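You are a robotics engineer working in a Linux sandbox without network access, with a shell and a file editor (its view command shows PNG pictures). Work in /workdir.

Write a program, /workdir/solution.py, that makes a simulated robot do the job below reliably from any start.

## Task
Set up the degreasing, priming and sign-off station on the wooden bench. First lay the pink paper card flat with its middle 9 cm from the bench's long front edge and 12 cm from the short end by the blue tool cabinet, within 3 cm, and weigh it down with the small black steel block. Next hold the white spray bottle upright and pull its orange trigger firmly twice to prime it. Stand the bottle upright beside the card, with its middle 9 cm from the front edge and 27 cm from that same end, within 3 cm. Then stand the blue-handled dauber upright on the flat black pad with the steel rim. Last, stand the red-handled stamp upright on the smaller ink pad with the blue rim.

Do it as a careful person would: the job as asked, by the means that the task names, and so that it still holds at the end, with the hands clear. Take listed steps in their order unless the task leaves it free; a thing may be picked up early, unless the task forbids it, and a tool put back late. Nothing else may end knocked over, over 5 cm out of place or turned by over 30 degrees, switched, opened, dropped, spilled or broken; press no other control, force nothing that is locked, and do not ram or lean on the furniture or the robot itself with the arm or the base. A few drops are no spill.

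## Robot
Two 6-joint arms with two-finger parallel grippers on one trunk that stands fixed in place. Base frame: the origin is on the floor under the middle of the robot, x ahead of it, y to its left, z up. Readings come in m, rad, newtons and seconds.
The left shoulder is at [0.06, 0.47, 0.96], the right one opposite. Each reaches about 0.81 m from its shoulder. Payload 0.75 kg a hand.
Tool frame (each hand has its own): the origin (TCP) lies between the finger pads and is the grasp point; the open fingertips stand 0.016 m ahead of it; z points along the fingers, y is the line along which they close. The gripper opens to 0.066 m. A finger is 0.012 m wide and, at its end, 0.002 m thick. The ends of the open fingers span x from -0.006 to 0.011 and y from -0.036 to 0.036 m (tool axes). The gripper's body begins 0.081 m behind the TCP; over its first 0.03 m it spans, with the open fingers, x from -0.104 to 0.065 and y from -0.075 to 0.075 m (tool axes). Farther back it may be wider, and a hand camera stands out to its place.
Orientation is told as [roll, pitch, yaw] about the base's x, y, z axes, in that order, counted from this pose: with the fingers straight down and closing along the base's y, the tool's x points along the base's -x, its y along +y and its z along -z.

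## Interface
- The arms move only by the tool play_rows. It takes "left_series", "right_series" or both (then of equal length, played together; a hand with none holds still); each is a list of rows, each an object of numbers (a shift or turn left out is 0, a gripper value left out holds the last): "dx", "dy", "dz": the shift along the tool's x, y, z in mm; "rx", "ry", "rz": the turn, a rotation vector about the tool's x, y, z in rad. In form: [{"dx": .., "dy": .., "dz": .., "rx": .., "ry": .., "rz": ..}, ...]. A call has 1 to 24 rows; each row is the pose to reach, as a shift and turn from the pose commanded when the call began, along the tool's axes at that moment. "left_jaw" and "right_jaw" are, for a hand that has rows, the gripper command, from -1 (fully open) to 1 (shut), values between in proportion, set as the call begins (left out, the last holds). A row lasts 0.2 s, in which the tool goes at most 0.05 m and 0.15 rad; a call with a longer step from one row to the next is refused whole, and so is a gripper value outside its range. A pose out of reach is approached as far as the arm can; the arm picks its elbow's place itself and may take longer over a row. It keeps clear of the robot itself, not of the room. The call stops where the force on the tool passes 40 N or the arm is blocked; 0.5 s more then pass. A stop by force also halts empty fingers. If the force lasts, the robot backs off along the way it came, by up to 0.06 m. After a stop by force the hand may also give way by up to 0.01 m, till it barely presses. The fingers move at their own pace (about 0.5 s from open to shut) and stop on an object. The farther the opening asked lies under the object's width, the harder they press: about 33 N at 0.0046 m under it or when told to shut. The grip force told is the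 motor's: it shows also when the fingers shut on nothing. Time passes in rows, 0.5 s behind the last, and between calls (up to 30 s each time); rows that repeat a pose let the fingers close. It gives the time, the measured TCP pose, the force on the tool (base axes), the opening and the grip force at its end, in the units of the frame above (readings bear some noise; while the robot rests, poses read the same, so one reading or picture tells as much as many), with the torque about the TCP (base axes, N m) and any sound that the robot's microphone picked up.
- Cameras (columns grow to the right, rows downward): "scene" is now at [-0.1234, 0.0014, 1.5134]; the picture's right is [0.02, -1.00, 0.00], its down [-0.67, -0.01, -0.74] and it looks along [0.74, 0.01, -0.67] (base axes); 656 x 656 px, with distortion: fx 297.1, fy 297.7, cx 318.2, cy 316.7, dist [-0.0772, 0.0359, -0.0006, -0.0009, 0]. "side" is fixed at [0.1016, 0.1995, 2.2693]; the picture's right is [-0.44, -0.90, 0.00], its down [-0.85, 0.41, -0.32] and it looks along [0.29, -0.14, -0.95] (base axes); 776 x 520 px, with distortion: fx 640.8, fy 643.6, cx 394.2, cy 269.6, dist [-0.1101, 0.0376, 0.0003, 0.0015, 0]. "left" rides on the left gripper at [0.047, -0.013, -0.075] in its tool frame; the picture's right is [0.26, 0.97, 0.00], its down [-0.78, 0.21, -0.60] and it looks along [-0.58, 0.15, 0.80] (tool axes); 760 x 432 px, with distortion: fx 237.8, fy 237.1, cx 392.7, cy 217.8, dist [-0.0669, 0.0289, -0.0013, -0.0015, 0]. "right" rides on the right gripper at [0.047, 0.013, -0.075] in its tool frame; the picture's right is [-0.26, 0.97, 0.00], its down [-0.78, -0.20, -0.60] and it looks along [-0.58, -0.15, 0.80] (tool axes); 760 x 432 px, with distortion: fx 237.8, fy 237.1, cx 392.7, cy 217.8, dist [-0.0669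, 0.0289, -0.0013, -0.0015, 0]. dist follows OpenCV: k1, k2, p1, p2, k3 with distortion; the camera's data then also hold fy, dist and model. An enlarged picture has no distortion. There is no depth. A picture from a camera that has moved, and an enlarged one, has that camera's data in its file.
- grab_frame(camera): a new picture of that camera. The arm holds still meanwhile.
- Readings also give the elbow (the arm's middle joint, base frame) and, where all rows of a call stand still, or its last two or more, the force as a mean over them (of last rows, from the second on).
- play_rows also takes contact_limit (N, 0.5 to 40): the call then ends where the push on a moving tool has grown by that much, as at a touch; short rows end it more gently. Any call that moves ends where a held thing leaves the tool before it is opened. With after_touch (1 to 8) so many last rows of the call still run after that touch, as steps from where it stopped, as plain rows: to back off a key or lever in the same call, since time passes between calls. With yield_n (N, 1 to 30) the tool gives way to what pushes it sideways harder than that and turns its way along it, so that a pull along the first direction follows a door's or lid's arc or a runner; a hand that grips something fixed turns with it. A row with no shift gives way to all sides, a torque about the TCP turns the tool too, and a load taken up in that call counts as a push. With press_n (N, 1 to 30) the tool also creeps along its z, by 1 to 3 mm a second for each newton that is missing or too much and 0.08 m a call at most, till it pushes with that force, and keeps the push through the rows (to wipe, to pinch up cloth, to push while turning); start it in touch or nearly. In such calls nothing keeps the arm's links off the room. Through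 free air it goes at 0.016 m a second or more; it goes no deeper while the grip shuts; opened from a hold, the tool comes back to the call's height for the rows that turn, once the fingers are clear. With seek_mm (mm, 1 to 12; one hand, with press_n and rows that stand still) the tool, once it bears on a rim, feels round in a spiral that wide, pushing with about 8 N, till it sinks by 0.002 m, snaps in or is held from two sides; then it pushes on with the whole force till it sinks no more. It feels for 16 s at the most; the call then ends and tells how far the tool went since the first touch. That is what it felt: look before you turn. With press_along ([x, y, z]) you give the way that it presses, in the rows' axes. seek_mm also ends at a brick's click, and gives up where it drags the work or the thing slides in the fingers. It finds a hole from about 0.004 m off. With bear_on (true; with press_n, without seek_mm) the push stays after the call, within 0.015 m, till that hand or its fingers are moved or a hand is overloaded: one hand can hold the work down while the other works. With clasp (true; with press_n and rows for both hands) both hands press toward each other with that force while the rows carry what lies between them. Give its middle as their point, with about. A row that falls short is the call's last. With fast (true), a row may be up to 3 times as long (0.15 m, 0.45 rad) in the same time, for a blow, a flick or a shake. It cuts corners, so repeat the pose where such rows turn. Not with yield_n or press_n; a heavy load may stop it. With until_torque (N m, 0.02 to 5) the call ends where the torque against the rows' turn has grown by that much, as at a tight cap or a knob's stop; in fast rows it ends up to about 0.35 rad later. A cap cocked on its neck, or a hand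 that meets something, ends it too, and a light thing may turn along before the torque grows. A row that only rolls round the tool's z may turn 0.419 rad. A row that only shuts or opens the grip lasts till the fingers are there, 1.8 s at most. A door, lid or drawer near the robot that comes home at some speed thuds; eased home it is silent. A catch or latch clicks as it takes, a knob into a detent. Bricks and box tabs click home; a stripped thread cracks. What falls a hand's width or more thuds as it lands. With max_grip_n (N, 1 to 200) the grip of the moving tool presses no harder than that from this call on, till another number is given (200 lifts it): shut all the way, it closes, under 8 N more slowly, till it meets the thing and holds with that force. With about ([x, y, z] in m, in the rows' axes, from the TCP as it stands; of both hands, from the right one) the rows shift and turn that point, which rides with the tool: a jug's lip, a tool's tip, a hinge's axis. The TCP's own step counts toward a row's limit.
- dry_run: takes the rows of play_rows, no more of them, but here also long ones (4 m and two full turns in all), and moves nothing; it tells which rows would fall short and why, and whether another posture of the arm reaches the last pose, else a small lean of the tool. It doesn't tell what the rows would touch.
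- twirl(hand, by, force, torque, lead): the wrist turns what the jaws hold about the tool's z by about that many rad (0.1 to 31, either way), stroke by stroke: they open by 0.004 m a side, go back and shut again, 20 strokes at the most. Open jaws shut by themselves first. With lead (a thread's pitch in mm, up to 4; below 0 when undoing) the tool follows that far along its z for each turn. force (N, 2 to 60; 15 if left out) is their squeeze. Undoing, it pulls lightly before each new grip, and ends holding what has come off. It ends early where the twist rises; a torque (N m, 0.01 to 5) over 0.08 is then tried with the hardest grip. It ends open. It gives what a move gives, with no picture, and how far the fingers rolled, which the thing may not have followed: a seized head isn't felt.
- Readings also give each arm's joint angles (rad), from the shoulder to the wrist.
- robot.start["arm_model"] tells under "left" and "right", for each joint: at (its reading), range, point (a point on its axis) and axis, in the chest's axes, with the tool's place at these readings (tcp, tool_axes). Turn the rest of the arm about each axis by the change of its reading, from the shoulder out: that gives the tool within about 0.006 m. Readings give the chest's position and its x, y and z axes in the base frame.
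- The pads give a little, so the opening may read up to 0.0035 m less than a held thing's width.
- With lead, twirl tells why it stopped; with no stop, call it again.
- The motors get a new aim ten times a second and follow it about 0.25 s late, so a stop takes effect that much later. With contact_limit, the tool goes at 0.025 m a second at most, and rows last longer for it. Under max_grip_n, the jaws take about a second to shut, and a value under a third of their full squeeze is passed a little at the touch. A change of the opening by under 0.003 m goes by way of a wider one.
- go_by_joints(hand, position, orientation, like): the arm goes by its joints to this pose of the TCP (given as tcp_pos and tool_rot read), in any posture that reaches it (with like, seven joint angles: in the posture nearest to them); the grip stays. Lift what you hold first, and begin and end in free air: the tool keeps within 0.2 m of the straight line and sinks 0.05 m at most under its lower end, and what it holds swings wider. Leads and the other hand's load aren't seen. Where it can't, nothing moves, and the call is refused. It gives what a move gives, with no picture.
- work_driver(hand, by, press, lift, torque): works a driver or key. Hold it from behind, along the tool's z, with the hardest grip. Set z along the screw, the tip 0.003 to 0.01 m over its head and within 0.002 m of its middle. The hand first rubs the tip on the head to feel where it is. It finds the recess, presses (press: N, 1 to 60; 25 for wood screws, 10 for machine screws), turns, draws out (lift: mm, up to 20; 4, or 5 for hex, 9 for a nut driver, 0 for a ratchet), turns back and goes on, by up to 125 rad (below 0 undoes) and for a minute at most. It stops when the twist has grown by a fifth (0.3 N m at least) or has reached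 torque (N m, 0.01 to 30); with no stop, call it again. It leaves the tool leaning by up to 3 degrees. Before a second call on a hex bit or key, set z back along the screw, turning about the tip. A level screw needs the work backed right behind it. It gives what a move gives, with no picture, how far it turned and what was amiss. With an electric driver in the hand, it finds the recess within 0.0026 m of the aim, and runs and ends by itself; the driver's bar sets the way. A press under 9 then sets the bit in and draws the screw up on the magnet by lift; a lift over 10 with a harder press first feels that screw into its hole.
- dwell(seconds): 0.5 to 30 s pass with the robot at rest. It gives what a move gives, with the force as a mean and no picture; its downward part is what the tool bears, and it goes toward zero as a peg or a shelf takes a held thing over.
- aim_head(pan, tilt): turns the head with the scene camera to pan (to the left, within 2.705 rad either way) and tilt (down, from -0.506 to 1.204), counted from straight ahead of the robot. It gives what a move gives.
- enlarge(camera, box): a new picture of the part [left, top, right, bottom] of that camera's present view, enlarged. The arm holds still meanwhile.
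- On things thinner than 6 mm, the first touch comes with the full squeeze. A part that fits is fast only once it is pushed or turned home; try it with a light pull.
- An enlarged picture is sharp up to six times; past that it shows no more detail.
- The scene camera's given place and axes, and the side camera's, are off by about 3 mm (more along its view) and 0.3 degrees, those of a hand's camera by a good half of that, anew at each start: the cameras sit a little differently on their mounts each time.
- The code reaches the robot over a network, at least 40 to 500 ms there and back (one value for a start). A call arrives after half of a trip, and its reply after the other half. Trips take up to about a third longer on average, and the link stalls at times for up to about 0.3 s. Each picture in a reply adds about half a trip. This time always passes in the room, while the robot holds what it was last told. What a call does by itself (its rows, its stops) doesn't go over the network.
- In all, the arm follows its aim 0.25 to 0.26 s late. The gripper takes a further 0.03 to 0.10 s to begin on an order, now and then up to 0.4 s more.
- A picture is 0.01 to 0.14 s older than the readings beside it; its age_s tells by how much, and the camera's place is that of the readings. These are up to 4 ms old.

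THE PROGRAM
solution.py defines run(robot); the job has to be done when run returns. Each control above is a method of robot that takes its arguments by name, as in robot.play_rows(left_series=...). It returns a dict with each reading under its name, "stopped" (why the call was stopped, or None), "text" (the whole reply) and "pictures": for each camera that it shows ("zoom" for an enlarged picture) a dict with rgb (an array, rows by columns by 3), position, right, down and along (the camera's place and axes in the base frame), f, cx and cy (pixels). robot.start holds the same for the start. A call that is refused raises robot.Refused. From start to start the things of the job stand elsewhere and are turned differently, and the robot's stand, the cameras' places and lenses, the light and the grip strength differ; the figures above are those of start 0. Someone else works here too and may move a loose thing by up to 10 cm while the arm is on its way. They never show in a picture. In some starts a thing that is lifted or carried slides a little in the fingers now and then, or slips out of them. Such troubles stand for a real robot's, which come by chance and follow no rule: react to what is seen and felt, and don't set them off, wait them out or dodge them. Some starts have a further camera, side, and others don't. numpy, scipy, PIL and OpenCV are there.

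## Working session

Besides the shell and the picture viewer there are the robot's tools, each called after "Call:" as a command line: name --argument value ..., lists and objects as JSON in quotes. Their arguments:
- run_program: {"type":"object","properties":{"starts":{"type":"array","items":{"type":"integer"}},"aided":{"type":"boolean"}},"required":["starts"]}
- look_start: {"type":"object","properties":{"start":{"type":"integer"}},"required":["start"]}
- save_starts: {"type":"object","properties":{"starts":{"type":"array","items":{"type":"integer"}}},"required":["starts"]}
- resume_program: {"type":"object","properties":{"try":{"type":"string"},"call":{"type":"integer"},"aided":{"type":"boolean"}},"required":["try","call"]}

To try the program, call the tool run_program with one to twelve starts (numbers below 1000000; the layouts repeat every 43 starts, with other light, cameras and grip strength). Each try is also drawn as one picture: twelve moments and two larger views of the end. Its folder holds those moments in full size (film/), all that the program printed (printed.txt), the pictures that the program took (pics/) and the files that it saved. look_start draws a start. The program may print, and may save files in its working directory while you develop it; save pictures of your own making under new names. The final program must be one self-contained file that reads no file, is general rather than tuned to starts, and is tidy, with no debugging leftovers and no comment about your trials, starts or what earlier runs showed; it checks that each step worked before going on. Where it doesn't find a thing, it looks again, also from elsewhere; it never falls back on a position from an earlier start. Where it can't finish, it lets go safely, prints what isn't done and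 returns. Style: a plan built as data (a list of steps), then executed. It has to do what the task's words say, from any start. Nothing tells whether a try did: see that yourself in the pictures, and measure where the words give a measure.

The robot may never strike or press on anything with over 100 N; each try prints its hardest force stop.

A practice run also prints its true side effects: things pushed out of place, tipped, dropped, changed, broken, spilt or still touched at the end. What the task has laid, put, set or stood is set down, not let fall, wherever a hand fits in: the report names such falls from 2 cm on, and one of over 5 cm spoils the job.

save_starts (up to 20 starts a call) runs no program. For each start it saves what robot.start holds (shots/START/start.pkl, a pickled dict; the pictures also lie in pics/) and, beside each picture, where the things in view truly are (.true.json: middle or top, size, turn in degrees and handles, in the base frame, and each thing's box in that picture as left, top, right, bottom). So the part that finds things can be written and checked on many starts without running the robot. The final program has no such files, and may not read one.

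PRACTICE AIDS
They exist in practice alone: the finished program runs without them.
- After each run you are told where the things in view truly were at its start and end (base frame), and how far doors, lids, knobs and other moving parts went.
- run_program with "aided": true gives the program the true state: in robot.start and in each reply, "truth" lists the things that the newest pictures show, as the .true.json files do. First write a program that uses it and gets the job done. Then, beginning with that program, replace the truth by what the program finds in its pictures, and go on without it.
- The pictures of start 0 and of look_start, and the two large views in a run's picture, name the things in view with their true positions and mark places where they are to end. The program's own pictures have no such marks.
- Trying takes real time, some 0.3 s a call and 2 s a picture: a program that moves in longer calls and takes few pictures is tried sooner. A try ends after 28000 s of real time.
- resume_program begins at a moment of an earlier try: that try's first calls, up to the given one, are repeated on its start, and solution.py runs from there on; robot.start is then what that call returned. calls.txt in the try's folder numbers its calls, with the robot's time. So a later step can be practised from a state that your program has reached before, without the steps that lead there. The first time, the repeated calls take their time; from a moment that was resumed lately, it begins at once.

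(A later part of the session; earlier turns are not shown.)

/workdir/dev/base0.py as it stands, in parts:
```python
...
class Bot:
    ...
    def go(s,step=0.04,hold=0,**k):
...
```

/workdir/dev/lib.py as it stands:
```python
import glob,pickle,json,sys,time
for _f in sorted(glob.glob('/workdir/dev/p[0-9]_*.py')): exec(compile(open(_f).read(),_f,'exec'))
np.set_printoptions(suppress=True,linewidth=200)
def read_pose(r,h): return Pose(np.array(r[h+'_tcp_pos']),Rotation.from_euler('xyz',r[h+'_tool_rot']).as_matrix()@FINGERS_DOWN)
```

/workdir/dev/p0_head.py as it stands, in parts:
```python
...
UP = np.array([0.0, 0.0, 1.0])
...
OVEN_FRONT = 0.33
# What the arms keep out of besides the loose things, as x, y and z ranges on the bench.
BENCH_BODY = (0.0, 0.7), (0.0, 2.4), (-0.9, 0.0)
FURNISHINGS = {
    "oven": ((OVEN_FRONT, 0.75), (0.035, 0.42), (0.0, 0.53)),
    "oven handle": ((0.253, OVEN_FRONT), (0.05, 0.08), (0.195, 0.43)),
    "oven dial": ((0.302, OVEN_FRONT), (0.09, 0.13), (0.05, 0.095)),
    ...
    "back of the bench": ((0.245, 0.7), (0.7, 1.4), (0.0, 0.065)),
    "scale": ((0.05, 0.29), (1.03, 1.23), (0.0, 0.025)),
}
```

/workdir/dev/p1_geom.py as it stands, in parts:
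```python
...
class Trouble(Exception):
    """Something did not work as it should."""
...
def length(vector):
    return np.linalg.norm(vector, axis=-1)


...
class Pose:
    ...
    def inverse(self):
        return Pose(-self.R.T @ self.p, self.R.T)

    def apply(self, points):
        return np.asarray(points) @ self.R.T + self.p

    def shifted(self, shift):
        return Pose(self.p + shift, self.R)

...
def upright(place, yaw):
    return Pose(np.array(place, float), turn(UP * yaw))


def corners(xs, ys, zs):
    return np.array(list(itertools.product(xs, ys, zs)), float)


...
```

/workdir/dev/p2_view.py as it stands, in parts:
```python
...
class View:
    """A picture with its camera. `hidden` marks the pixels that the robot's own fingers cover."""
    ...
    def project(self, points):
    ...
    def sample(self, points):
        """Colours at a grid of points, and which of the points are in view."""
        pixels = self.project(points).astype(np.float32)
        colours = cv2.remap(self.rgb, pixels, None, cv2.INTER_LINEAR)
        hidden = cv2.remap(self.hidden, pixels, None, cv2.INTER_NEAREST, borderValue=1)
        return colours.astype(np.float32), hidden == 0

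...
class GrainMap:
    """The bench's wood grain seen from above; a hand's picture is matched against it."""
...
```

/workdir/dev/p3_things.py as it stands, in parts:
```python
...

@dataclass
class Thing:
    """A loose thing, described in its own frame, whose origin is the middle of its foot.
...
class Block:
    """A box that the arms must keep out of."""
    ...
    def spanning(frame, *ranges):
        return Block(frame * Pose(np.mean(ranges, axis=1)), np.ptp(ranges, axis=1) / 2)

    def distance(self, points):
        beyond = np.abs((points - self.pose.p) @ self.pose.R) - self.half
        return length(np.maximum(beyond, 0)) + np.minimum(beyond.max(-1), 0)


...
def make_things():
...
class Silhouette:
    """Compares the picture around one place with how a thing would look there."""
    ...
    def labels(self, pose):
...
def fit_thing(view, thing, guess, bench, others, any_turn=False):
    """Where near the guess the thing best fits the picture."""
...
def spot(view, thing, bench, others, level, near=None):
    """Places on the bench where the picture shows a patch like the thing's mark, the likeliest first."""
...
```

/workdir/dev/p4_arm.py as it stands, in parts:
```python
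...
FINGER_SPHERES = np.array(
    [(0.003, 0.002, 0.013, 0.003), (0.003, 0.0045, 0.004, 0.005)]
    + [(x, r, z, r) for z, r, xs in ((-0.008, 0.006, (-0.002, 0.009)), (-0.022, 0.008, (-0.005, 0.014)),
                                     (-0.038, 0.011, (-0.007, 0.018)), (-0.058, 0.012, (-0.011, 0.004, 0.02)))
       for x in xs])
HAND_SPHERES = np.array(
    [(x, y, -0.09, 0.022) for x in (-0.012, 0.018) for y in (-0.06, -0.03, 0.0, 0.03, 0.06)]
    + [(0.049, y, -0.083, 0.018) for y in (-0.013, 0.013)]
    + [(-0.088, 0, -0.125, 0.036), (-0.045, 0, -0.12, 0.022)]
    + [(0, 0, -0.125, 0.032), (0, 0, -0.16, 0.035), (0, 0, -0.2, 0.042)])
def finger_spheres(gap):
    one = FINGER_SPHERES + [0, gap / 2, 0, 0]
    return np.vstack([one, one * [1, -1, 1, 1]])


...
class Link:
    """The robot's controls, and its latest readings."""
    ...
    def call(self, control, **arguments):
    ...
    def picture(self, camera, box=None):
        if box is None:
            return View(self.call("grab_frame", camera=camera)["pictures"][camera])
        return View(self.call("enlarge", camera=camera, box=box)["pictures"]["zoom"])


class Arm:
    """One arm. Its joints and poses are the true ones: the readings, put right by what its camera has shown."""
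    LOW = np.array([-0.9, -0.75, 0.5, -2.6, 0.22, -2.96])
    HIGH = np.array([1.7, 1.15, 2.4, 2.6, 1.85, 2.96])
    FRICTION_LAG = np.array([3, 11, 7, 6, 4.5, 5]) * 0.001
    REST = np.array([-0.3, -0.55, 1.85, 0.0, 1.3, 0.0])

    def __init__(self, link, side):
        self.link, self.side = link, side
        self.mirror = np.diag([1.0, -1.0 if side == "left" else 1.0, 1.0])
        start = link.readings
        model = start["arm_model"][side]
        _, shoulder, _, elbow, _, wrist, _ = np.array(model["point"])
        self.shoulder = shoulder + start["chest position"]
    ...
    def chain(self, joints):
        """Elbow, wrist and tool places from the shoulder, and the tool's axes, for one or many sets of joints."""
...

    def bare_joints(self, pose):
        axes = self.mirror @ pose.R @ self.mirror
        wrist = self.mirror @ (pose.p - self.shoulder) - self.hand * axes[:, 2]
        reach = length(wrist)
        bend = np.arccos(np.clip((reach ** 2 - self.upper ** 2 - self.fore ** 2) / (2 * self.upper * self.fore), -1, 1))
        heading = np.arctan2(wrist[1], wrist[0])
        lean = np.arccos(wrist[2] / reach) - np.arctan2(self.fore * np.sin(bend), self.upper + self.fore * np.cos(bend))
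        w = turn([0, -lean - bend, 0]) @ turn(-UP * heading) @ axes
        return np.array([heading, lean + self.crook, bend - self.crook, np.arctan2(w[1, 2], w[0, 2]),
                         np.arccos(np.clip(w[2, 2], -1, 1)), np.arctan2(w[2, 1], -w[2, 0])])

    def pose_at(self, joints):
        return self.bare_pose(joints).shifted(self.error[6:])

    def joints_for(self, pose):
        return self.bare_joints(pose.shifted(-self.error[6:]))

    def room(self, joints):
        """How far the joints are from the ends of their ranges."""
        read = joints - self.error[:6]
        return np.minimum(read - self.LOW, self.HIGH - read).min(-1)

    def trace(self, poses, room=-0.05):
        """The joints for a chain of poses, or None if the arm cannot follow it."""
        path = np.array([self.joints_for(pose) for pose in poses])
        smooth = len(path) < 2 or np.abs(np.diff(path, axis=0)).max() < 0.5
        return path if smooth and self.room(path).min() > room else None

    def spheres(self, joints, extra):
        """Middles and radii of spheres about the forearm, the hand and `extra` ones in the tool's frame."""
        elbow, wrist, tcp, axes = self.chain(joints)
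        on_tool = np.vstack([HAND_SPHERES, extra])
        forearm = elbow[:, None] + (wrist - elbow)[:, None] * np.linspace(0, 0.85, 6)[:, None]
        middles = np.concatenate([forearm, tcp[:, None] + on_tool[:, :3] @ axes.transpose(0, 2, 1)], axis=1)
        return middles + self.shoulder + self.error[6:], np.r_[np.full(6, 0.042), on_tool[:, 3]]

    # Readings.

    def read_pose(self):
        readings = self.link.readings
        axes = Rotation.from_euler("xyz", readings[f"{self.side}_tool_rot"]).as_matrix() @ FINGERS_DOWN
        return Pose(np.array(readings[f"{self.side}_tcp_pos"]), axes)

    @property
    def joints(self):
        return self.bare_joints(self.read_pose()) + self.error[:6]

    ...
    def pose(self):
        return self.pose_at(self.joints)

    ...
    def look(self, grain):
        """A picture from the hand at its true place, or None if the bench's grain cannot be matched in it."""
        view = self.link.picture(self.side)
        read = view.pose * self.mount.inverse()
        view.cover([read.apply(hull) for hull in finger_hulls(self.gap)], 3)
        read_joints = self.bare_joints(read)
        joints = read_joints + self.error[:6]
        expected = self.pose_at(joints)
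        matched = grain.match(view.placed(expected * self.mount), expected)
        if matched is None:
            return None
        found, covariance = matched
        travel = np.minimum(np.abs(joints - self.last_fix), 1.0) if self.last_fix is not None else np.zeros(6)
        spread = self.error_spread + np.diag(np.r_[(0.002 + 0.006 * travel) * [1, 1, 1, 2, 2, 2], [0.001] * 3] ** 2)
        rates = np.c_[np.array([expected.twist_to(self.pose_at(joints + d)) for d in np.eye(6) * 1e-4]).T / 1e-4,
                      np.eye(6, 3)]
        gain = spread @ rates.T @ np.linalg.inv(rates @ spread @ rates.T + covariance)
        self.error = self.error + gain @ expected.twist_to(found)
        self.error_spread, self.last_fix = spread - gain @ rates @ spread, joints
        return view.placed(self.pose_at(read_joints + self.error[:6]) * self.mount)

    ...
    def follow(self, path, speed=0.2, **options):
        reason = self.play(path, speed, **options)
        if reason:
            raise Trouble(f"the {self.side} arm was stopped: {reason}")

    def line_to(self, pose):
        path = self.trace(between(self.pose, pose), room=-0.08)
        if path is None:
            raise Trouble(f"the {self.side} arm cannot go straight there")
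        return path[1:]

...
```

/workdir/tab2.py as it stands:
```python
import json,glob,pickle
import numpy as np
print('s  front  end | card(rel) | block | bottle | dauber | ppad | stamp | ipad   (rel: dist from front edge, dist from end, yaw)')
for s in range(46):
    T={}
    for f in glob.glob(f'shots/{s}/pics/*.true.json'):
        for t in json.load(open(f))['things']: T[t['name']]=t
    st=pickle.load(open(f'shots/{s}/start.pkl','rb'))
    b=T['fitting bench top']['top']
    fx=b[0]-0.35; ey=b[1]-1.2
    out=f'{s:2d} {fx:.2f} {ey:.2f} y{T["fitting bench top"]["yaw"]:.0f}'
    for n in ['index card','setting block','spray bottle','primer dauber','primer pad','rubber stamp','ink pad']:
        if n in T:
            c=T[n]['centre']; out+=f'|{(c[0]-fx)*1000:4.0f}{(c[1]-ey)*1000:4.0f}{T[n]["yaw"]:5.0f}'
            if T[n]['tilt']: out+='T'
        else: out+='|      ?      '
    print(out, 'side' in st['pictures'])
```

View /workdir/start0/pics/000_side.png

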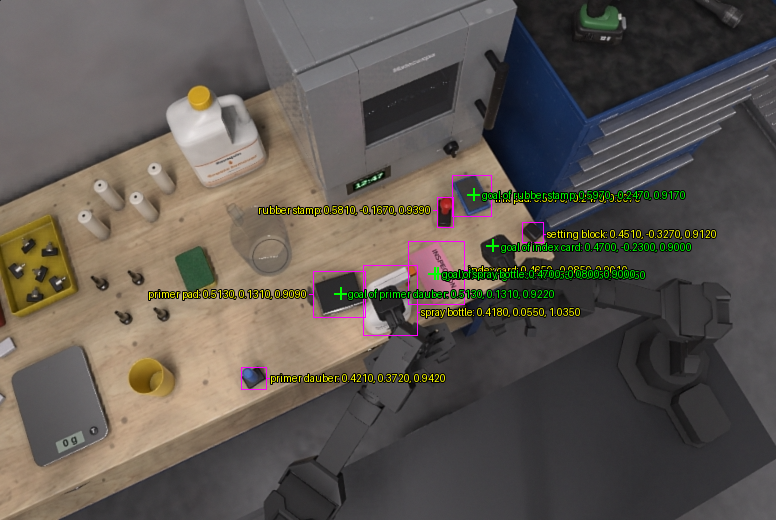

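```bash
cd /workdir; python3 tab2.py | head -50; cat solution.py | head -80; cat dev/ov2.py
```

```text
s  front  end | card(rel) | block | bottle | dauber | ppad | stamp | ipad   (rel: dist from front edge, dist from end, yaw)
 0 0.38 -0.35 y-90|  85 265  180|  71  23   18|  38 405   90|  41 722   98| 133 481  -98| 201 183  151| 217 103  176 True
 1 0.38 -0.40 y-90|  73 280  180|  88  16   99|  40 426   90|  35 684  -39|  45 564  166| 161  68 -132| 261 102   49 True
 2 0.38 -0.25 y-90|  47 156 -180|  50  30 -180|  66 425   90|  40 648  171|  98 556   89| 286  29  128| 250 270  -25 True
 3 0.38 -0.35 y-90|  53 167 -180|  54  21   13|  35 338   90|  48 780  -35|  33 572  -87|  48  85  -10| 260 118  170 True
 4 0.43 -0.35 y-90|  68 267 -180|  50  30 -180| 119 380   90|  47 649  -64| 130 576  -93| 291  37 -128| 118 113  -78 True
 5 0.43 -0.40 y-90|  77 252  180|  50  30  180|  38 469   90| 151 743   39| 110 610  -69| 283  53   36| 120 115   73 True
 6 0.38 -0.30 y-90|  76 295 -180| 115  22  165| 118 401   90| 113 800 -115|  94 584  161| 234  72  -39|  98 135 -140 True
 7 0.38 -0.35 y-90|  60 211  180|  85  13   -4| 105 352   90| 131 691  -62| 110 515  -59| 238 104  -27| 256 273  -23 True
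 8 0.48 -0.45 y-90|  87 270 -180|  50  30 -180|  42 368   90|  64 724   59|  92 602 -117|  85 149  125| 253 216  -83 True
 9 0.38 -0.45 y-90|  54 232  180|  50  30  180|  47 427   90| 107 819  170|  71 587  -49|  29  97   79| 178  42  -74 True
10 0.38 -0.35 y-90|  54 232  180|  72  22    0|  79 349   90| 168 752   69|  52 535  -53| 100 135   24| 234 111    4 True
11 0.43 -0.35 y-90|  63 172  180|  50  30  180|  72 381   90|  82 683  152|  80 571   30|  89  79   -4| 272 175  -67 True
12 0.38 -0.40 y-90|  51 186 -180|  86  19  107|  60 357   90| 121 654  130| 128 512  -80| 218  46  121| 183 162  174 True
13 0.38 -0.45 y-90| 114 278 -180|  77  17 -118|  80 430   90| 106 811  172|  48 671  102|  68 106   90| 283 258  -54 True
14 0.38 -0.35 y-90|  92 207  180|  70  22  -23|  56 338   90| 109 663   18| 111 507  -23|  60  95   70| 273  84 -167 True
15 0.43 -0.40 y-90|  46 227 -180|  31  14  176|  75 341   90| 105 788 -134|  99 676  117| 149 133   56| 259 235   39 True
16 0.38 -0.35 y-90|  50 249  180|  82  28   -8|  30 412   90| 139 672   23|  65 554    4| 226 102  -94| 200 207   95 True
17 0.33 -0.20 y-90|  64 208 -180|  50  30 -180| 116 370   90|  34 648   77| 118 500 -140| 261  35 -145| 233 240   57 True
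18 0.38 -0.45 y-90|  56 123 -180|  20  18  -89| 101 384   90|  88 770  175|  84 504 -168| 165  61   18| 277 138  -48 True
19 0.38 -0.35 y-90|  54 177  180|  39  20 -167|  90 341   90| 177 764 -158|  82 527 -148| 269  86  169| 279 163   12 True
20 0.38 -0.35 y-90|  47 116  180|  52  20   51|  33 287   90|  81 582  133|  56 476 -109| 280  84  -51| 235 273   -3 True
21 0.38 -0.35 y-90|  90 280 -180|  69  27  168|  50 397   90|  45 695  118| 132 670   90| 221 147  109|  78 105 -172 True
22 0.43 -0.40 y-90|  53 254  180|  91  25   -5|  94 360   90|  88 691  177| 116 521   69|  68 145  -48| 267 104  124 True
23 0.33 -0.35 y-90|  59 166 -180|  90  20  143|  83 343   90|  19 694  124|  73 485   78| 165 128   92| 249 232 -142 True
24 0.43 -0.30 y-90|  56 118 -180|  50  30 -180|  69 324   90|  50 745   56|  98 526  -30| 182 184 -176| 246  57 -105 True
25 0.38 -0.45 y-90|  66 201  180|  99  21 -118|  76 355   90|  33 661  145|  39 474   90| 167 127   84| 258 258    6 True
26 0.38 -0.35 y-90|  58 141 -180|  50  30 -180|  88 386   90|  71 738   25|  79 530   -1|  57  78  171| 268 113   38 True
27 0.38 -0.35 y-90|  80 192  180|  50  30  180|  36 360   90| 149 674   52| 133 467   92|  97 105  106| 234 208  -60 True
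28 0.33 -0.35 y-90|  50 247  180|  52  16   91|  63 407   90|  18 649   15|  93 518  180| 117  57 -130| 271 204  103 True
29 0.43 -0.35 y-90|  61 159  180|  80  21 -107|  96 382   90| 150 731   -3|  41 533 -177| 291  81   16| 213 176  -65 True
30 0.33 -0.35 y-90|  55 204  180|  59  14  173|  40 322   90|  42 673  106|  43 502   99| 264  27 -176| 292 170   85 True
31 0.38 -0.45 y-90|  50 207 -180|  39  21 -149|  24 364   90|  62 763 -180| 112 528  -43| 147  70   61| 236 252   54 True
32 0.38 -0.35 y-90|  62 254  180|  53  24  -17|  68 402   90|  26 721  -20|  58 604    7| 100 141  170| 257 181   -8 True
33 0.33 -0.35 y-90|  58 208 -180|  67  17  149| 100 322   90| 159 739  -93| 119 568  -47| 215  62  106| 210 256 -147 True
34 0.38 -0.35 y-90|  49 101  180|  24  24  -87|  31 316   90|  98 747 -159|  56 485 -123| 212  30  140| 286 154   36 True
35 0.38 -0.35 y-90|  68 233 -180|  50  30 -180|  87 340   90|  60 810  -46| 115 496   32| 116 113   29| 214 168  111 True
36 0.33 -0.35 y-90|  63 179  180| 101  19  -75|  59 438   90| 189 710   88|  59 637  -18| 166 154  -82| 266 122  -62 True
37 0.43 -0.40 y-90|  51 140 -180|  73  18   -6|  87 384   90|  28 694   67| 121 532  144| 197  48  163| 282 205   56 True
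38 0.43 -0.35 y-90|  79 262 -180|  50  30 -180|  75 376   90|  57 660  -64|  83 518  114| 136  51  -94| 112 150   17 True
39 0.38 -0.40 y-90|  64 105  180|  75  15   -6|  54 367   90| 125 593  103|  39 592  -97| 154  86   99| 277 102   15 True
40 0.33 -0.30 y-90|  55 180  180|  76  13 -175|  47 351   90| 111 724   50| 100 532  178| 127  75  171| 277 204 -161 True
41 0.33 -0.35 y-90|  70 220 -180|  50  30 -180| 101 319   90|  56 762  -12|  93 567   17| 188  94  115|  91 129 -168 True
42 0.33 -0.35 y-90|  58 238  180|  50  30  180|  84 419   90|  52 751   59| 127 612  -81| 256  28  -33| 235 156   88 True
43 0.38 -0.35 y-90|  85 265  180|  71  23   18|  38 405   90|  41 722   98| 133 481  -98| 201 183  151| 217 103  176 True
44 0.38 -0.40 y-90|  73 280  180|  88  16   99|  40 426   90|  35 684  -39|  45 564  166| 161  68 -132| 261 102   49 True
45 0.38 -0.25 y-90|  47 156 -180|  50  30 -180|  66 425   90|  40 648  171|  98 556   89| 286  29  128| 250 270  -25 True
import numpy as np, cv2, pickle, json, time
from scipy.spatial.transform import Rotation as Rot
R0=np.diag([-1.,1.,-1.])
def rot_of(rpy): return Rot.from_euler('xyz',rpy).as_matrix()@R0
def rpy_of(R): return Rot.from_matrix(R@R0.T).as_euler('xyz')
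def tool(az,tilt,roll=0):
    return Rot.from_euler('z',az).as_matrix()@Rot.from_euler('y',-tilt).as_matrix()@R0@Rot.from_euler('z',roll).as_matrix()
class Bot:
    def __init__(s,robot):
        s.r=robot; s.last=robot.start; s.log=[]
        s.cmd={h:s.pose(h) for h in('left','right')}
    def pose(s,h): return np.array(s.last[h+'_tcp_pos']),rot_of(s.last[h+'_tool_rot'])
    def call(s,name,**k):
        r=getattr(s.r,name)(**k)
        if 'left_tcp_pos' in r: s.last=r
        s.log.append((name,k,r,{h:(p.copy(),R.copy()) for h,(p,R) in s.cmd.items()}))
        return r
    def rows(s,h,p,R,n):
        p0,R0_=s.cmd[h]; d=R0_.T@(np.array(p)-p0)*1000; w=Rot.from_matrix(R0_.T@R).as_rotvec()
        return [dict(zip(('dx','dy','dz','rx','ry','rz'),map(float,np.r_[d,w]*(i+1)/n))) for i in range(n)]
    def go(s,step=0.04,hold=0,**k):
        T={h:k.pop(h) for h in('left','right') if h in k}
        n=1
        for h,(p,R) in T.items():
            n=max(n,int(np.ceil(np.linalg.norm(p-s.cmd[h][0])/step)),int(np.ceil(Rot.from_matrix(s.cmd[h][1].T@R).magnitude()/0.14)))
        for h,(p,R) in T.items():
            r=s.rows(h,p,R,n); k[h+'_series']=r+[r[-1]]*hold
        for h,(p,R) in T.items(): s.cmd[h]=(np.array(p,float),R)
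        r=s.call('play_rows',**k)
        for h in T:
            p,R=s.pose(h)
            print(h,'cmd',s.cmd[h][0].round(4),'err mm',((p-s.cmd[h][0])*1000).round(1),'rot',np.degrees(Rot.from_matrix(R@s.cmd[h][1].T).as_rotvec()).round(1),'F',r[h+'_force'],'gap',r[h+'_finger_gap'],r[h+'_grasp_force'],'stop',r['stopped'],'t',r['time'])
        return r
    def save(s,name='log.pkl'): pickle.dump((s.r.start,s.log),open(name,'wb'))
def project(pic,P):
    d=np.atleast_2d(P)-pic['position']; x=d@pic['right']/(d@pic['along']); y=d@pic['down']/(d@pic['along'])
    k=pic.get('dist')
    if k is not None:
        r2=x*x+y*y; g=1+k[0]*r2+k[1]*r2*r2
        x,y=x*g+2*k[2]*x*y+k[3]*(r2+2*x*x),y*g+k[2]*(r2+2*y*y)+2*k[3]*x*y
    return np.c_[pic['cx']+pic['f']*x,pic['cy']+pic.get('fy',pic['f'])*y]
def zoom(b,pic,cam,P,half):
    u,v=project(pic,P)[0]
    return b.call('enlarge',camera=cam,box=[max(0,int(u-half)),max(0,int(v-half)),min(pic["rgb"].shape[1],int(u+half)),min(pic["rgb"].shape[0],int(v+half))])
L1,L2,L3,OFF=0.3059,0.3,0.1997,0.1974
def Rz(a): return Rot.from_euler('z',a).as_matrix()
def Ry(a): return Rot.from_euler('y',a).as_matrix()
def mir(h): return np.diag([1.,-1. if h=='left' else 1.,1.])
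S=np.array([.06,-.47,.96])
def fk(h,q):
    R=Rz(q[0])@Ry(q[1]+q[2])@Rz(q[3])@Ry(q[4])@Rz(q[5])
    a,b=q[1]+OFF,q[1]+q[2]
    p=S+Rz(q[0])@np.array([L1*np.sin(a)+L2*np.sin(b),0,L1*np.cos(a)+L2*np.cos(b)])+L3*R[:,2]
    M=mir(h); return M@p,M@R@M
def ik(h,p,R):
    M=mir(h); p=M@p; R=M@R@M
    W=p-L3*R[:,2]-S; d=np.linalg.norm(W)
    if d>0.6: return None
    q1=np.arctan2(W[1],W[0]); e=np.arctan2(np.hypot(W[0],W[1]),W[2])
    a=e-np.arccos((L1*L1+d*d-L2*L2)/(2*L1*d)); b=e+np.arccos((L2*L2+d*d-L1*L1)/(2*L2*d))
    w=Rot.from_matrix((Rz(q1)@Ry(b)).T@R).as_euler('ZYZ')
    return np.r_[q1,a-OFF,b-a+OFF,w]
def qof(r,h): return np.delete(r[h+'_joint angles'],2)
def goq(b,h,p,R,**k):
    q0=ik(h,*b.cmd[h]); q1=ik(h,np.array(p),R)
    if q1 is None or abs(q1[5])>3.0 or q1[4]<0.15 or q1[4]>2.15: print('skip',q1); return None
    n=1
    while True:
        P=[fk(h,q0+(q1-q0)*i/n) for i in range(n+1)]
        if all(np.linalg.norm(u[0]-v[0])<.045 and Rot.from_matrix(u[1].T@v[1]).magnitude()<.14 for u,v in zip(P,P[1:])): break
        n+=1
    P=P[1:]
    for i in range(0,len(P),24):
        rows=[b.rows(h,*u,1)[0] for u in P[i:i+24]]
        b.cmd[h]=P[i:i+24][-1]
        r=b.call('play_rows',**{h+'_series':rows},**k)
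    p,R=b.pose(h)
    print(h,'cmd',b.cmd[h][0].round(3),'err',((p-b.cmd[h][0])*1000).round(1),np.degrees(Rot.from_matrix(R@b.cmd[h][1].T).as_rotvec()).round(1),'fk',((fk(h,qof(r,h))[0]-p)*1000).round(1),r['stopped'],[k for k in r if 'reach' in k])
    return r
def run(robot):
exec(open('/workdir/dev/lib.py').read())
NM={'index card':'card','setting block':'block','spray bottle':'bottle','primer dauber':'dauber','rubber stamp':'stamp','ink pad':'ink pad','primer pad':'primer pad'}
def overlay(v,th,pose,bench,size=300):
    Silhouette.SIZE=size; s=Silhouette(v,th,pose,bench,slack=0.008); s.SIZE=size; Silhouette.SIZE=150
    im=np.clip(s.colours[...,::-1]*300,0,255).astype(np.uint8).copy(); L=s.labels(pose)
    e=(L!=np.roll(L,1,0))|(L!=np.roll(L,1,1)); im[e]=(0,255,0); im[~s.seen]//=2
    return im
if __name__=='__main__':
  rows=[]
  for s in (1,2,3):
    st,log=pickle.load(open(f'runs/006_start{s}/log.pkl','rb'))
    T={t['name']:t for t in st['truth']}; o=np.array(T['fitting bench top']['top'])-[.35,1.2,0]
    Z=[View(r['pictures']['zoom']) for n,k,r,c in log if n=='enlarge']
    for n,k,r,c in log[:3]: T.update({t['name']:t for t in r['truth']})
    T={NM[k]:v for k,v in T.items() if k in NM}
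    bench=find_bench(Z[0]); things=make_things(); done=[]; row=[]
    for n,th in things.items():
        t=time.time()
        c=[fit_thing(Z[0],th,upright(p,0),bench,done,True) for p in spot(Z[0],th,bench,done,0)]
        b=max(c,key=lambda c:c.fit*c.in_view**.5)
        z=min(Z[1:],key=lambda z:length(z.project(b.pose.apply(UP*th.height/2))-328))
        b2=fit_thing(z,th,b.pose,bench,done); th.pose=b2.pose; done.append(th)
        print(n,[round(float(x.fit),2) for x in c],round(b2.fit,2),round(b2.in_view,2),((b.pose.p-T[n]['centre'])[:2]*1000).round(1),((b2.pose.p-T[n]['centre'])[:2]*1000).round(1),round((np.degrees(b2.pose.yaw)-T[n]['yaw']+90)%180-90,1),round(time.time()-t,2))
        if n!='card': row.append(overlay(z,th,b2.pose,bench))
    rows.append(np.hstack(row)); print([z.wood for z in Z])
  cv2.imwrite('m.png',np.vstack(rows))
```

```bash
cd /workdir; python3 - <<'E'
import re
s=open('dev/p4_arm.py').read()
old=s[s.index("    def bare_joints(self, pose):"):s.index("    def pose_at(self, joints):")]
new='''    def bare_joints(self, *poses):
        axes = self.mirror @ np.array([pose.R for pose in poses]) @ self.mirror
        wrist = (np.array([pose.p for pose in poses]) - self.shoulder) @ self.mirror - self.hand * axes[:, :, 2]
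        reach = length(wrist)
        bend = np.arccos(np.clip((reach ** 2 - self.upper ** 2 - self.fore ** 2) / (2 * self.upper * self.fore), -1, 1))
        heading = np.arctan2(wrist[:, 1], wrist[:, 0])
        lean = (np.arccos(wrist[:, 2] / reach)
                - np.arctan2(self.fore * np.sin(bend), self.upper + self.fore * np.cos(bend)))
        w = Rotation.from_euler("ZY", np.c_[heading, lean + bend]).inv().as_matrix() @ axes
        return np.c_[heading, lean + self.crook, bend - self.crook, np.arctan2(w[:, 1, 2], w[:, 0, 2]),
                     np.arccos(np.clip(w[:, 2, 2], -1, 1)), np.arctan2(w[:, 2, 1], -w[:, 2, 0])]

'''
s=s.replace(old,new)
s=s.replace('''    def joints_for(self, pose):
        return self.bare_joints(pose.shifted(-self.error[6:]))
''','''    def joints_for(self, poses):
        return self.bare_joints(*(pose.shifted(-self.error[6:]) for pose in poses))
''')
s=s.replace("path = np.array([self.joints_for(pose) for pose in poses])","path = self.joints_for(poses)")
s=s.replace("self.bare_joints(self.read_pose()) + self.error[:6]","self.bare_joints(self.read_pose())[0] + self.error[:6]")
s=s.replace("read_joints = self.bare_joints(read)\n","read_joints = self.bare_joints(read)[0]\n")
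s=s.replace("def room(self, joints)","def leeway(self, joints)").replace("def trace(self, poses, room=-0.05)","def trace(self, poses, leeway=-0.05)").replace("self.room(path).min() > room","self.leeway(path).min() > leeway").replace("room=-0.08","leeway=-0.08")
open('dev/p4_arm.py','w').write(s)
E
cat > dev/t1.py <<'E'
exec(open('/workdir/dev/lib.py').read())
class R: pass
r=R(); r.start=pickle.load(open('shots/0/start.pkl','rb'))
L=Link(r)
for h in('left','right'):
    a=Arm(L,h); print(a.joints.round(3),r.start[h+'_joint angles'],a.pose.p,a.read_pose().p, a.upper,a.fore,a.hand,a.crook)
    print(a.pose_at(a.REST).p, a.pose_at(a.REST).R[:,2])
    a0=a.LOW+np.random.rand(200,6)*(a.HIGH-a.LOW)
    print(np.abs(a.joints_for([a.pose_at(q) for q in a0])-a0).max(1).round(3)[:20])
print(r.start['arm_model']['right']['range'], r.start.keys())
E
python3 dev/t1.py
```

```text
[1.053 0.391 0.748 0.003 2.014 1.053] [1.052, 0.393, 0.0, 0.745, 0.003, 2.016, 1.052] [0.277  0.0877 1.1405] [0.277  0.0877 1.1405] 0.30586436536478057 0.30000234999079595 0.199716223677497 -0.19619849090364572
[0.33327591 0.55453414 1.15583555] [ 0.49247727  0.15234107 -0.85688875]
[0. 0. 0. 0. 0. 0. 0. 0. 0. 0. 0. 0. 0. 0. 0. 0. 0. 0. 0. 0.]
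[ 1.043  0.235  0.984 -0.001  1.933  1.043] [1.044, 0.236, 0.0, 0.983, -0.002, 1.934, 1.042] [ 0.2653 -0.118   1.1413] [ 0.2653 -0.118   1.1413] 0.3058452059457529 0.2999979499929958 0.19981063535257573 -0.19626908851759628
[ 0.33334405 -0.55455522  1.15574298] [ 0.49247727 -0.15234107 -0.85688875]
[0. 0. 0. 0. 0. 0. 0. 0. 0. 0. 0. 0. 0. 0. 0. 0. 0. 0. 0. 0.]
[[-3.05433, 3.05433], [-1.81514, 1.22173], [0.0, 0.0], [0.03491, 3.10669], [-3.05433, 3.05433], [-1.8326, 2.19911], [-3.05433, 3.05433]] dict_keys(['stopped', 'text', 'time', 'left_tcp_pos', 'left_tool_rot', 'left_force', 'left_moment', 'left_finger_gap', 'left_grasp_force', 'left_joint angles', 'left_elbow', 'right_tcp_pos', 'right_tool_rot', 'right_force', 'right_moment', 'right_finger_gap', 'right_grasp_force', 'right_joint angles', 'right_elbow', 'chest position', 'chest axes', 'head pan, tilt', 'pictures', 'arm_model'])
```

```bash
cd /workdir; python3 - <<'E'
s=open('dev/p4_arm.py').read()
s=s.replace("REST = np.array([-0.3, -0.55, 1.85, 0.0, 1.3, 0.0])","REST = np.array([-0.3, -0.6, 1.85, 0.0, 1.6, 0.0])")
old=s[s.index("    def spheres(self, joints, extra):"):s.index("    # Readings.")]
new='''    def spheres(self, joints, extra=np.empty((0, 4))):
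        """Middles and radii of spheres about the links, the hand and `extra` ones in the tool's frame."""
        elbow, wrist, tcp, axes = self.chain(joints)
        on_tool = np.vstack([HAND_SPHERES, extra])
        upper = elbow[:, None] * np.linspace(0.4, 0.8, 3)[:, None]
        fore = elbow[:, None] + (wrist - elbow)[:, None] * np.linspace(0, 0.85, 6)[:, None]
        middles = np.concatenate([upper, fore, tcp[:, None] + on_tool[:, :3] @ axes.transpose(0, 2, 1)], axis=1)
        return middles + self.shoulder + self.error[6:], np.r_[np.full(9, 0.048), on_tool[:, 3]]

'''
s=s.replace(old,new)
open('dev/p4_arm.py','w').write(s)
s=open('dev/p0_head.py').read()
s=s.replace('''BENCH_BODY = (0.0, 0.7), (0.0, 2.4), (-0.9, 0.0)
FURNISHINGS = {
''','''FURNISHINGS = {
    "bench": ((0.0, 0.7), (0.0, 2.4), (-0.9, 0.0)),
''')
s=s.replace('''(1.03, 1.23), (0.0, 0.025)),
}
''','''(1.03, 1.23), (0.0, 0.025)),
}
# The robot's own trunk, and the space in front of it in which the work is looked for, in the base frame.
TRUNK = (-0.4, 0.17), (-0.65, 0.65), (0.0, 0.87)
WORK_SPACE = (0.31, 0.75), (-0.5, 0.6), (0.86, 0.92)
''')
open('dev/p0_head.py','w').write(s)
E
cat > dev/p5_room.py <<'E'


# ---------------------------------------------------------------- the room

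GOOD_FIT = 0.42
FREE_MARGIN = 0.025


class Room:
    """What is known of the bench and of the things on it, and where that leaves the arms free to go."""

    def __init__(self, robot):
        self.link = Link(robot)
        self.arms = {side: Arm(self.link, side) for side in ("left", "right")}
        self.things = make_things()
        self.head = View(robot.start["pictures"]["scene"])
        self.bench, self.grain = None, None
        self.fixed = [("trunk", Block.spanning(Pose(np.zeros(3)), *TRUNK))]
        self.random = np.random.default_rng(1)

    def other(self, arm):
        return self.arms["left" if arm.side == "right" else "right"]

    def loose(self, *but):
        """The things whose places are known and that are in no hand."""
        held = [arm.held for arm in self.arms.values()]
        return [thing for thing in self.things.values()
                if thing.pose is not None and all(thing is not other for other in (*but, *held))]

    # Looking.

    def zoom(self, points):
        """An enlarged picture of these points from the head, with the arms marked as hiding what is behind them."""
        pixels = self.head.project(points)
        half = np.clip(np.ptp(pixels, axis=0).max() / 2, 54, 320)
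        middle = np.clip((pixels.min(0) + pixels.max(0)) / 2, half, np.array(self.head.rgb.shape[1::-1]) - half)
        view = self.link.picture("scene", [int(edge) for edge in (*(middle - half), *(middle + half))])
        for arm in self.arms.values():
            self.hide(view, arm)
        return view

    @staticmethod
    def hide(view, arm):
        middles, radii = arm.spheres(arm.joints, finger_spheres(arm.gap))
        depths = (middles[0] - view.pose.p) @ view.pose.R[:, 2]
        for pixel, radius, depth in zip(view.project(middles[0]), radii + 0.012, depths):
            if depth > radius:
                cv2.circle(view.hidden, pixel.astype(int).tolist(), int(view.focal[0] * radius / depth), 1, -1)

    def zoom_on_bench(self, start=0.0, end=0.88):
        return self.zoom(self.bench.apply(corners((-0.02, 0.3), (start - 0.01, end), (0.0,))))

    def zoom_on(self, thing):
        return self.zoom(thing.pose.apply(thing.points * 1.2))

    def find_bench(self):
        for pan, tilt in (None, None), (0.0, 0.75), (-0.2, 0.85), (0.2, 0.65):
            if pan is not None:
                self.link.call("aim_head", pan=pan, tilt=tilt)
                self.head = self.link.picture("scene")
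            try:
                return find_bench(self.zoom(corners(*WORK_SPACE)))
            except Trouble:
                continue
        raise Trouble("the bench was not found")

    def survey(self):
        """Draws both arms back, then finds the bench, maps its grain and finds the things."""
        for arm in self.arms.values():
            arm.follow([np.r_[arm.joints[0], arm.REST[1:]], arm.REST])
        self.bench = self.find_bench()
        self.fixed += [(name, Block.spanning(self.bench, *ranges)) for name, ranges in FURNISHINGS.items()]
        self.grain = GrainMap(self.bench)
        overview = self.zoom_on_bench()
        close_views = [self.zoom_on_bench(start, start + 0.3) for start in (0.0, 0.29, 0.58)]
        for view in (*close_views, overview):
            self.grain.add(view)
        for thing in self.things.values():
            self.update(thing, self.search(overview, thing))
        for view in close_views:
            self.review(view)

    def support(self, thing, place):
        """The height of whatever the thing would stand on at this place."""
        tops = [other.height for other in self.loose(thing)
                if other.flat and not thing.flat and other.blocks()[0].distance(np.r_[place[:2], other.pose.p[2]]) < 1e-3]
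        return self.bench.p[2] + max(tops, default=0.0)

    def search(self, view, thing, near=None):
        """The best sighting of the thing anywhere in the picture, or near a place; None if there is none."""
        others = self.loose(thing)
        sightings = []
        for place in spot(view, thing, self.bench, others, 0.0, near):
            guess = upright([*place[:2], self.support(thing, place)], 0.0)
            sighting = fit_thing(view, thing, guess, self.bench, others, any_turn=True)
            x, y, _ = self.bench.inverse().apply(sighting.pose.p)
            if 0 < x < OVEN_FRONT - 0.015 and y > 0 and sighting.in_view > 0.3:
                sightings.append(sighting)
        best = max(sightings, key=lambda sighting: sighting.fit * np.sqrt(sighting.in_view), default=None)
        return best if best and best.fit > 0.7 * GOOD_FIT else None

    def update(self, thing, sighting):
        if sighting:
            thing.pose = sighting.pose
            thing.first_pose = thing.first_pose or thing.pose
        return bool(sighting)

    def recheck(self, view, thing):
        """Puts the thing's place right from the picture. Tells whether the picture showed the thing."""
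        sighting = fit_thing(view, thing, thing.pose, self.bench, self.loose(thing))
        if sighting.in_view < 0.35:
            return False
        if sighting.fit < GOOD_FIT:
            elsewhere = self.search(view, thing, near=thing.pose.p)
            sighting = elsewhere if elsewhere and elsewhere.fit > max(GOOD_FIT, sighting.fit + 0.15) else None
        return self.update(thing, sighting)

    def review(self, view):
        """Rechecks the things that the picture frames, and gives the names of those that it showed."""
        framed = [thing for thing in self.loose()
                  if view.sample(thing.pose.apply(thing.points)[None])[1].mean() > 0.7]
        return [thing.name for thing in framed if self.recheck(view, thing)]

    def look(self, arm):
        """A picture from this hand, which also tells where the hand truly is; None if it does not."""
        return arm.look(self.grain)

    # Keeping clear.

    def clearance(self, arm, joints, gap, near=(), load=np.empty((0, 3))):
        """How far the arm keeps from everything at each set of joints.

        `load` are points of a held thing in the tool's frame. It and the fingers may come close to what `near` names.
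        """
        middles, radii = arm.spheres(joints, np.vstack([finger_spheres(gap), np.c_[load, np.zeros(len(load))]]))
        body = len(radii) - 2 * len(FINGER_SPHERES) - len(load)
        radii[:body] += 0.005
        clear = np.full(len(middles), np.inf)
        blocks = self.fixed + [(thing.name, block) for thing in self.loose() for block in thing.blocks()]
        for name, block in blocks:
            part = slice(body if name in near else None)
            clear = np.minimum(clear, (block.distance(middles[:, part]) - radii[part]).min(1))
        other = self.other(arm)
        if other.held:
            for block in other.held.blocks(other.pose * other.grip.inverse()):
                part = slice(body if other.held.name in near else None)
                clear = np.minimum(clear, (block.distance(middles[:, part]) - radii[part]).min(1))
        if np.abs(other.joints - other.REST).max() > 0.2:
            theirs, their_radii = other.spheres(other.joints, finger_spheres(other.gap))
            apart = length(middles[:, :, None] - theirs[0]) - radii[:, None] - their_radii
            clear = np.minimum(clear, apart.min((1, 2)))
        return clear

    def route(self, arm, goal):
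        """A free way for the empty hand to these joints, found by growing a tree from each end."""
        start, weights = arm.joints, np.array([0.5, 0.5, 0.4, 0.15, 0.2, 0.08])
        ends = np.array([start, goal])
        end_clearances = np.minimum(self.clearance(arm, ends, arm.gap) - 0.003, FREE_MARGIN)

        def is_free(a, b):
            path = np.linspace(a, b, int(length((b - a) * weights) / 0.012) + 2)
            from_ends = length((path[:, None] - ends) * weights)
            needed = np.minimum((end_clearances + 0.15 * from_ends).min(1), FREE_MARGIN)
            return (self.clearance(arm, path, arm.gap) > needed).all()

        def branch(tree, index):
            return [] if index is None else branch(tree, tree[index][1]) + [tree[index][0]]

        def nearest(tree, joints):
            return int(np.argmin([length((node - joints) * weights) for node, _ in tree]))

        trees, path = ([(start, None)], [(goal, None)]), [start, goal] if is_free(start, goal) else None
        for count in range(0 if path else 600):
            tree, far_tree = trees[count % 2], trees[1 - count % 2]
            aim = np.clip(ends[self.random.integers(2)] + self.random.normal(size=6) * [0.4, 0.5, 0.4, 0.7, 0.5, 0.7],
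                          arm.LOW + 0.1, arm.HIGH - 0.1)
            index = nearest(tree, aim)
            stride = aim - tree[index][0]
            node = tree[index][0] + stride * min(1.0, self.random.uniform(0.04, 0.25) / length(stride * weights))
            if is_free(tree[index][0], node):
                tree.append((node, index))
                far_index = nearest(far_tree, node)
                if is_free(node, far_tree[far_index][0]):
                    path = branch(tree, len(tree) - 1) + branch(far_tree, far_index)[::-1]
                    path = path[::-1] if count % 2 else path
                    break
        if path is None:
            raise Trouble(f"no free way was found for the {arm.side} arm")
        path = np.vstack([np.linspace(a, b, 8) for a, b in zip(path, path[1:])])
        for _ in range(40 if len(path) > 8 else 0):
            i, j = np.sort(self.random.choice(len(path), 2, replace=False))
            if is_free(path[i], path[j]):
                path[i:j + 1] = np.linspace(path[i], path[j], j - i + 1)
        return path[1:]

    def travel(self, arm, goal):
        if np.abs(arm.joints - goal).max() > 0.03:
            arm.follow(self.route(arm, goal))

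    def park(self, arm):
        self.travel(arm, arm.REST)
E
cat > dev/t2.py <<'E'
exec(open('/workdir/dev/lib.py').read())
NM={'index card':'card','setting block':'block','spray bottle':'bottle','primer dauber':'dauber','rubber stamp':'stamp','ink pad':'ink pad','primer pad':'primer pad'}
def overlay(v,th,pose,bench,size=220):
    s=Silhouette(v,th,pose,bench,slack=0.008)
    im=np.clip(s.colours[...,::-1]*300,0,255).astype(np.uint8).copy(); L=s.labels(pose)
    e=(L!=np.roll(L,1,0))|(L!=np.roll(L,1,1)); im[e]=(0,255,0); im[~s.seen]//=2
    k=size/max(im.shape); im=cv2.resize(im,None,fx=k,fy=k); o=np.zeros((size,size,3),np.uint8); o[:im.shape[0],:im.shape[1]]=im[:size,:size]
    return o
class R: pass
if __name__=='__main__':
  rows=[]
  for s in (1,2,3):
    st,log=pickle.load(open(f'runs/006_start{s}/log.pkl','rb'))
    T={t['name']:t for t in st['truth']}
    Z=[View(r['pictures']['zoom']) for n,k,r,c in log if n=='enlarge']
    for n,k,r,c in log[:3]: T.update({t['name']:t for t in r['truth']})
    T={NM[k]:v for k,v in T.items() if k in NM}
    r=R(); r.start=st; room=Room(r); room.bench=find_bench(Z[0]); row=[]
    for n,th in room.things.items():
        t=time.time(); b=room.search(Z[0],th); room.update(th,b)
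        print(n,b and (round(b.fit,2),round(b.in_view,2),((b.pose.p-T[n]['centre'])[:2]*1000).round(1)),round(time.time()-t,2))
    for z in Z[1:]: t=time.time(); print(room.review(z),round(time.time()-t,2))
    for n,th in room.things.items():
        z=min(Z[1:],key=lambda z:length(z.project(th.pose.apply(UP*th.height/2))-328))
        b=fit_thing(z,th,th.pose,room.bench,room.loose(th))
        print('  ',n,round(b.fit,2),round(b.in_view,2),((th.pose.p-T[n]['centre'])[:2]*1000).round(1),round((np.degrees(th.pose.yaw)-T[n]['yaw']+90)%180-90,1))
        row.append(overlay(z,th,th.pose,room.bench))
    rows.append(np.hstack(row))
  cv2.imwrite('m.png',np.vstack(rows))
E
sed -i 's/^@dataclass\nclass Thing/X/' dev/p3_things.py; python3 - <<'E'
s=open('/workdir/dev/p3_things.py').read()
s=s.replace("@dataclass\nclass Thing","@dataclass(eq=False)\nclass Thing")
open('/workdir/dev/p3_things.py','w').write(s)
E
python3 dev/t2.py
```

```text
card (np.float64(0.91), np.float64(1.0), array([ 5.6, -2.8])) 0.27
bottle (np.float64(0.91), np.float64(0.77), array([2.1, 1.4])) 2.96
stamp (np.float64(0.89), np.float64(1.0), array([ 3.6, -4.4])) 0.5
dauber (np.float64(0.78), np.float64(1.0), array([8.4, 1.4])) 1.07
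ink pad (np.float64(0.86), np.float64(1.0), array([ 7.1, -5.5])) 1.09
primer pad (np.float64(0.95), np.float64(0.99), array([ 2.3, -0.6])) 0.78
block (np.float64(0.92), np.float64(0.59), array([ 1.9, -4.8])) 0.52
['card', 'stamp', 'ink pad', 'block'] 0.23
['card', 'bottle', 'primer pad'] 0.2
['dauber', 'primer pad'] 0.14
   card 0.89 1.0 [ 4.1 -3.2] 0.0
   bottle 0.89 0.77 [0.9 0.9] 1.2
   stamp 0.92 1.0 [ 3.2 -5.2] 1.1
   dauber 0.8 1.0 [8.4 1.4] 9.7
   ink pad 0.88 1.0 [ 5.8 -5.2] -0.3
   primer pad 0.95 0.99 [ 2.3 -0.6] 0.2
   block 0.94 0.59 [ 1.4 -4.8] 5.0
card None 0.61
bottle (np.float64(0.82), np.float64(0.78), array([3.4, 4.7])) 3.09
stamp (np.float64(0.83), np.float64(0.86), array([ 4.8, -5.1])) 0.75
dauber (np.float64(0.73), np.float64(1.0), array([7.5, 7. ])) 1.2
ink pad (np.float64(0.56), np.float64(1.0), array([ 7.7, -0.7])) 0.17
primer pad (np.float64(0.89), np.float64(1.0), array([4.2, 2.1])) 0.84
block (np.float64(0.88), np.float64(1.0), array([ 1.3, -4.3])) 0.72
['stamp', 'ink pad', 'block'] 0.21
['bottle', 'ink pad', 'primer pad'] 0.34
['dauber', 'primer pad'] 0.15Traceback (most recent call last):
  File "/workdir/dev/t2.py", line 24, in <module>
    z=min(Z[1:],key=lambda z:length(z.project(th.pose.apply(UP*th.height/2))-328))
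  File "/workdir/dev/t2.py", line 24, in <lambda>
    z=min(Z[1:],key=lambda z:length(z.project(th.pose.apply(UP*th.height/2))-328))
                                              ^^^^^^^^^^^^^
AttributeError: 'NoneType' object has no attribute 'apply'
```

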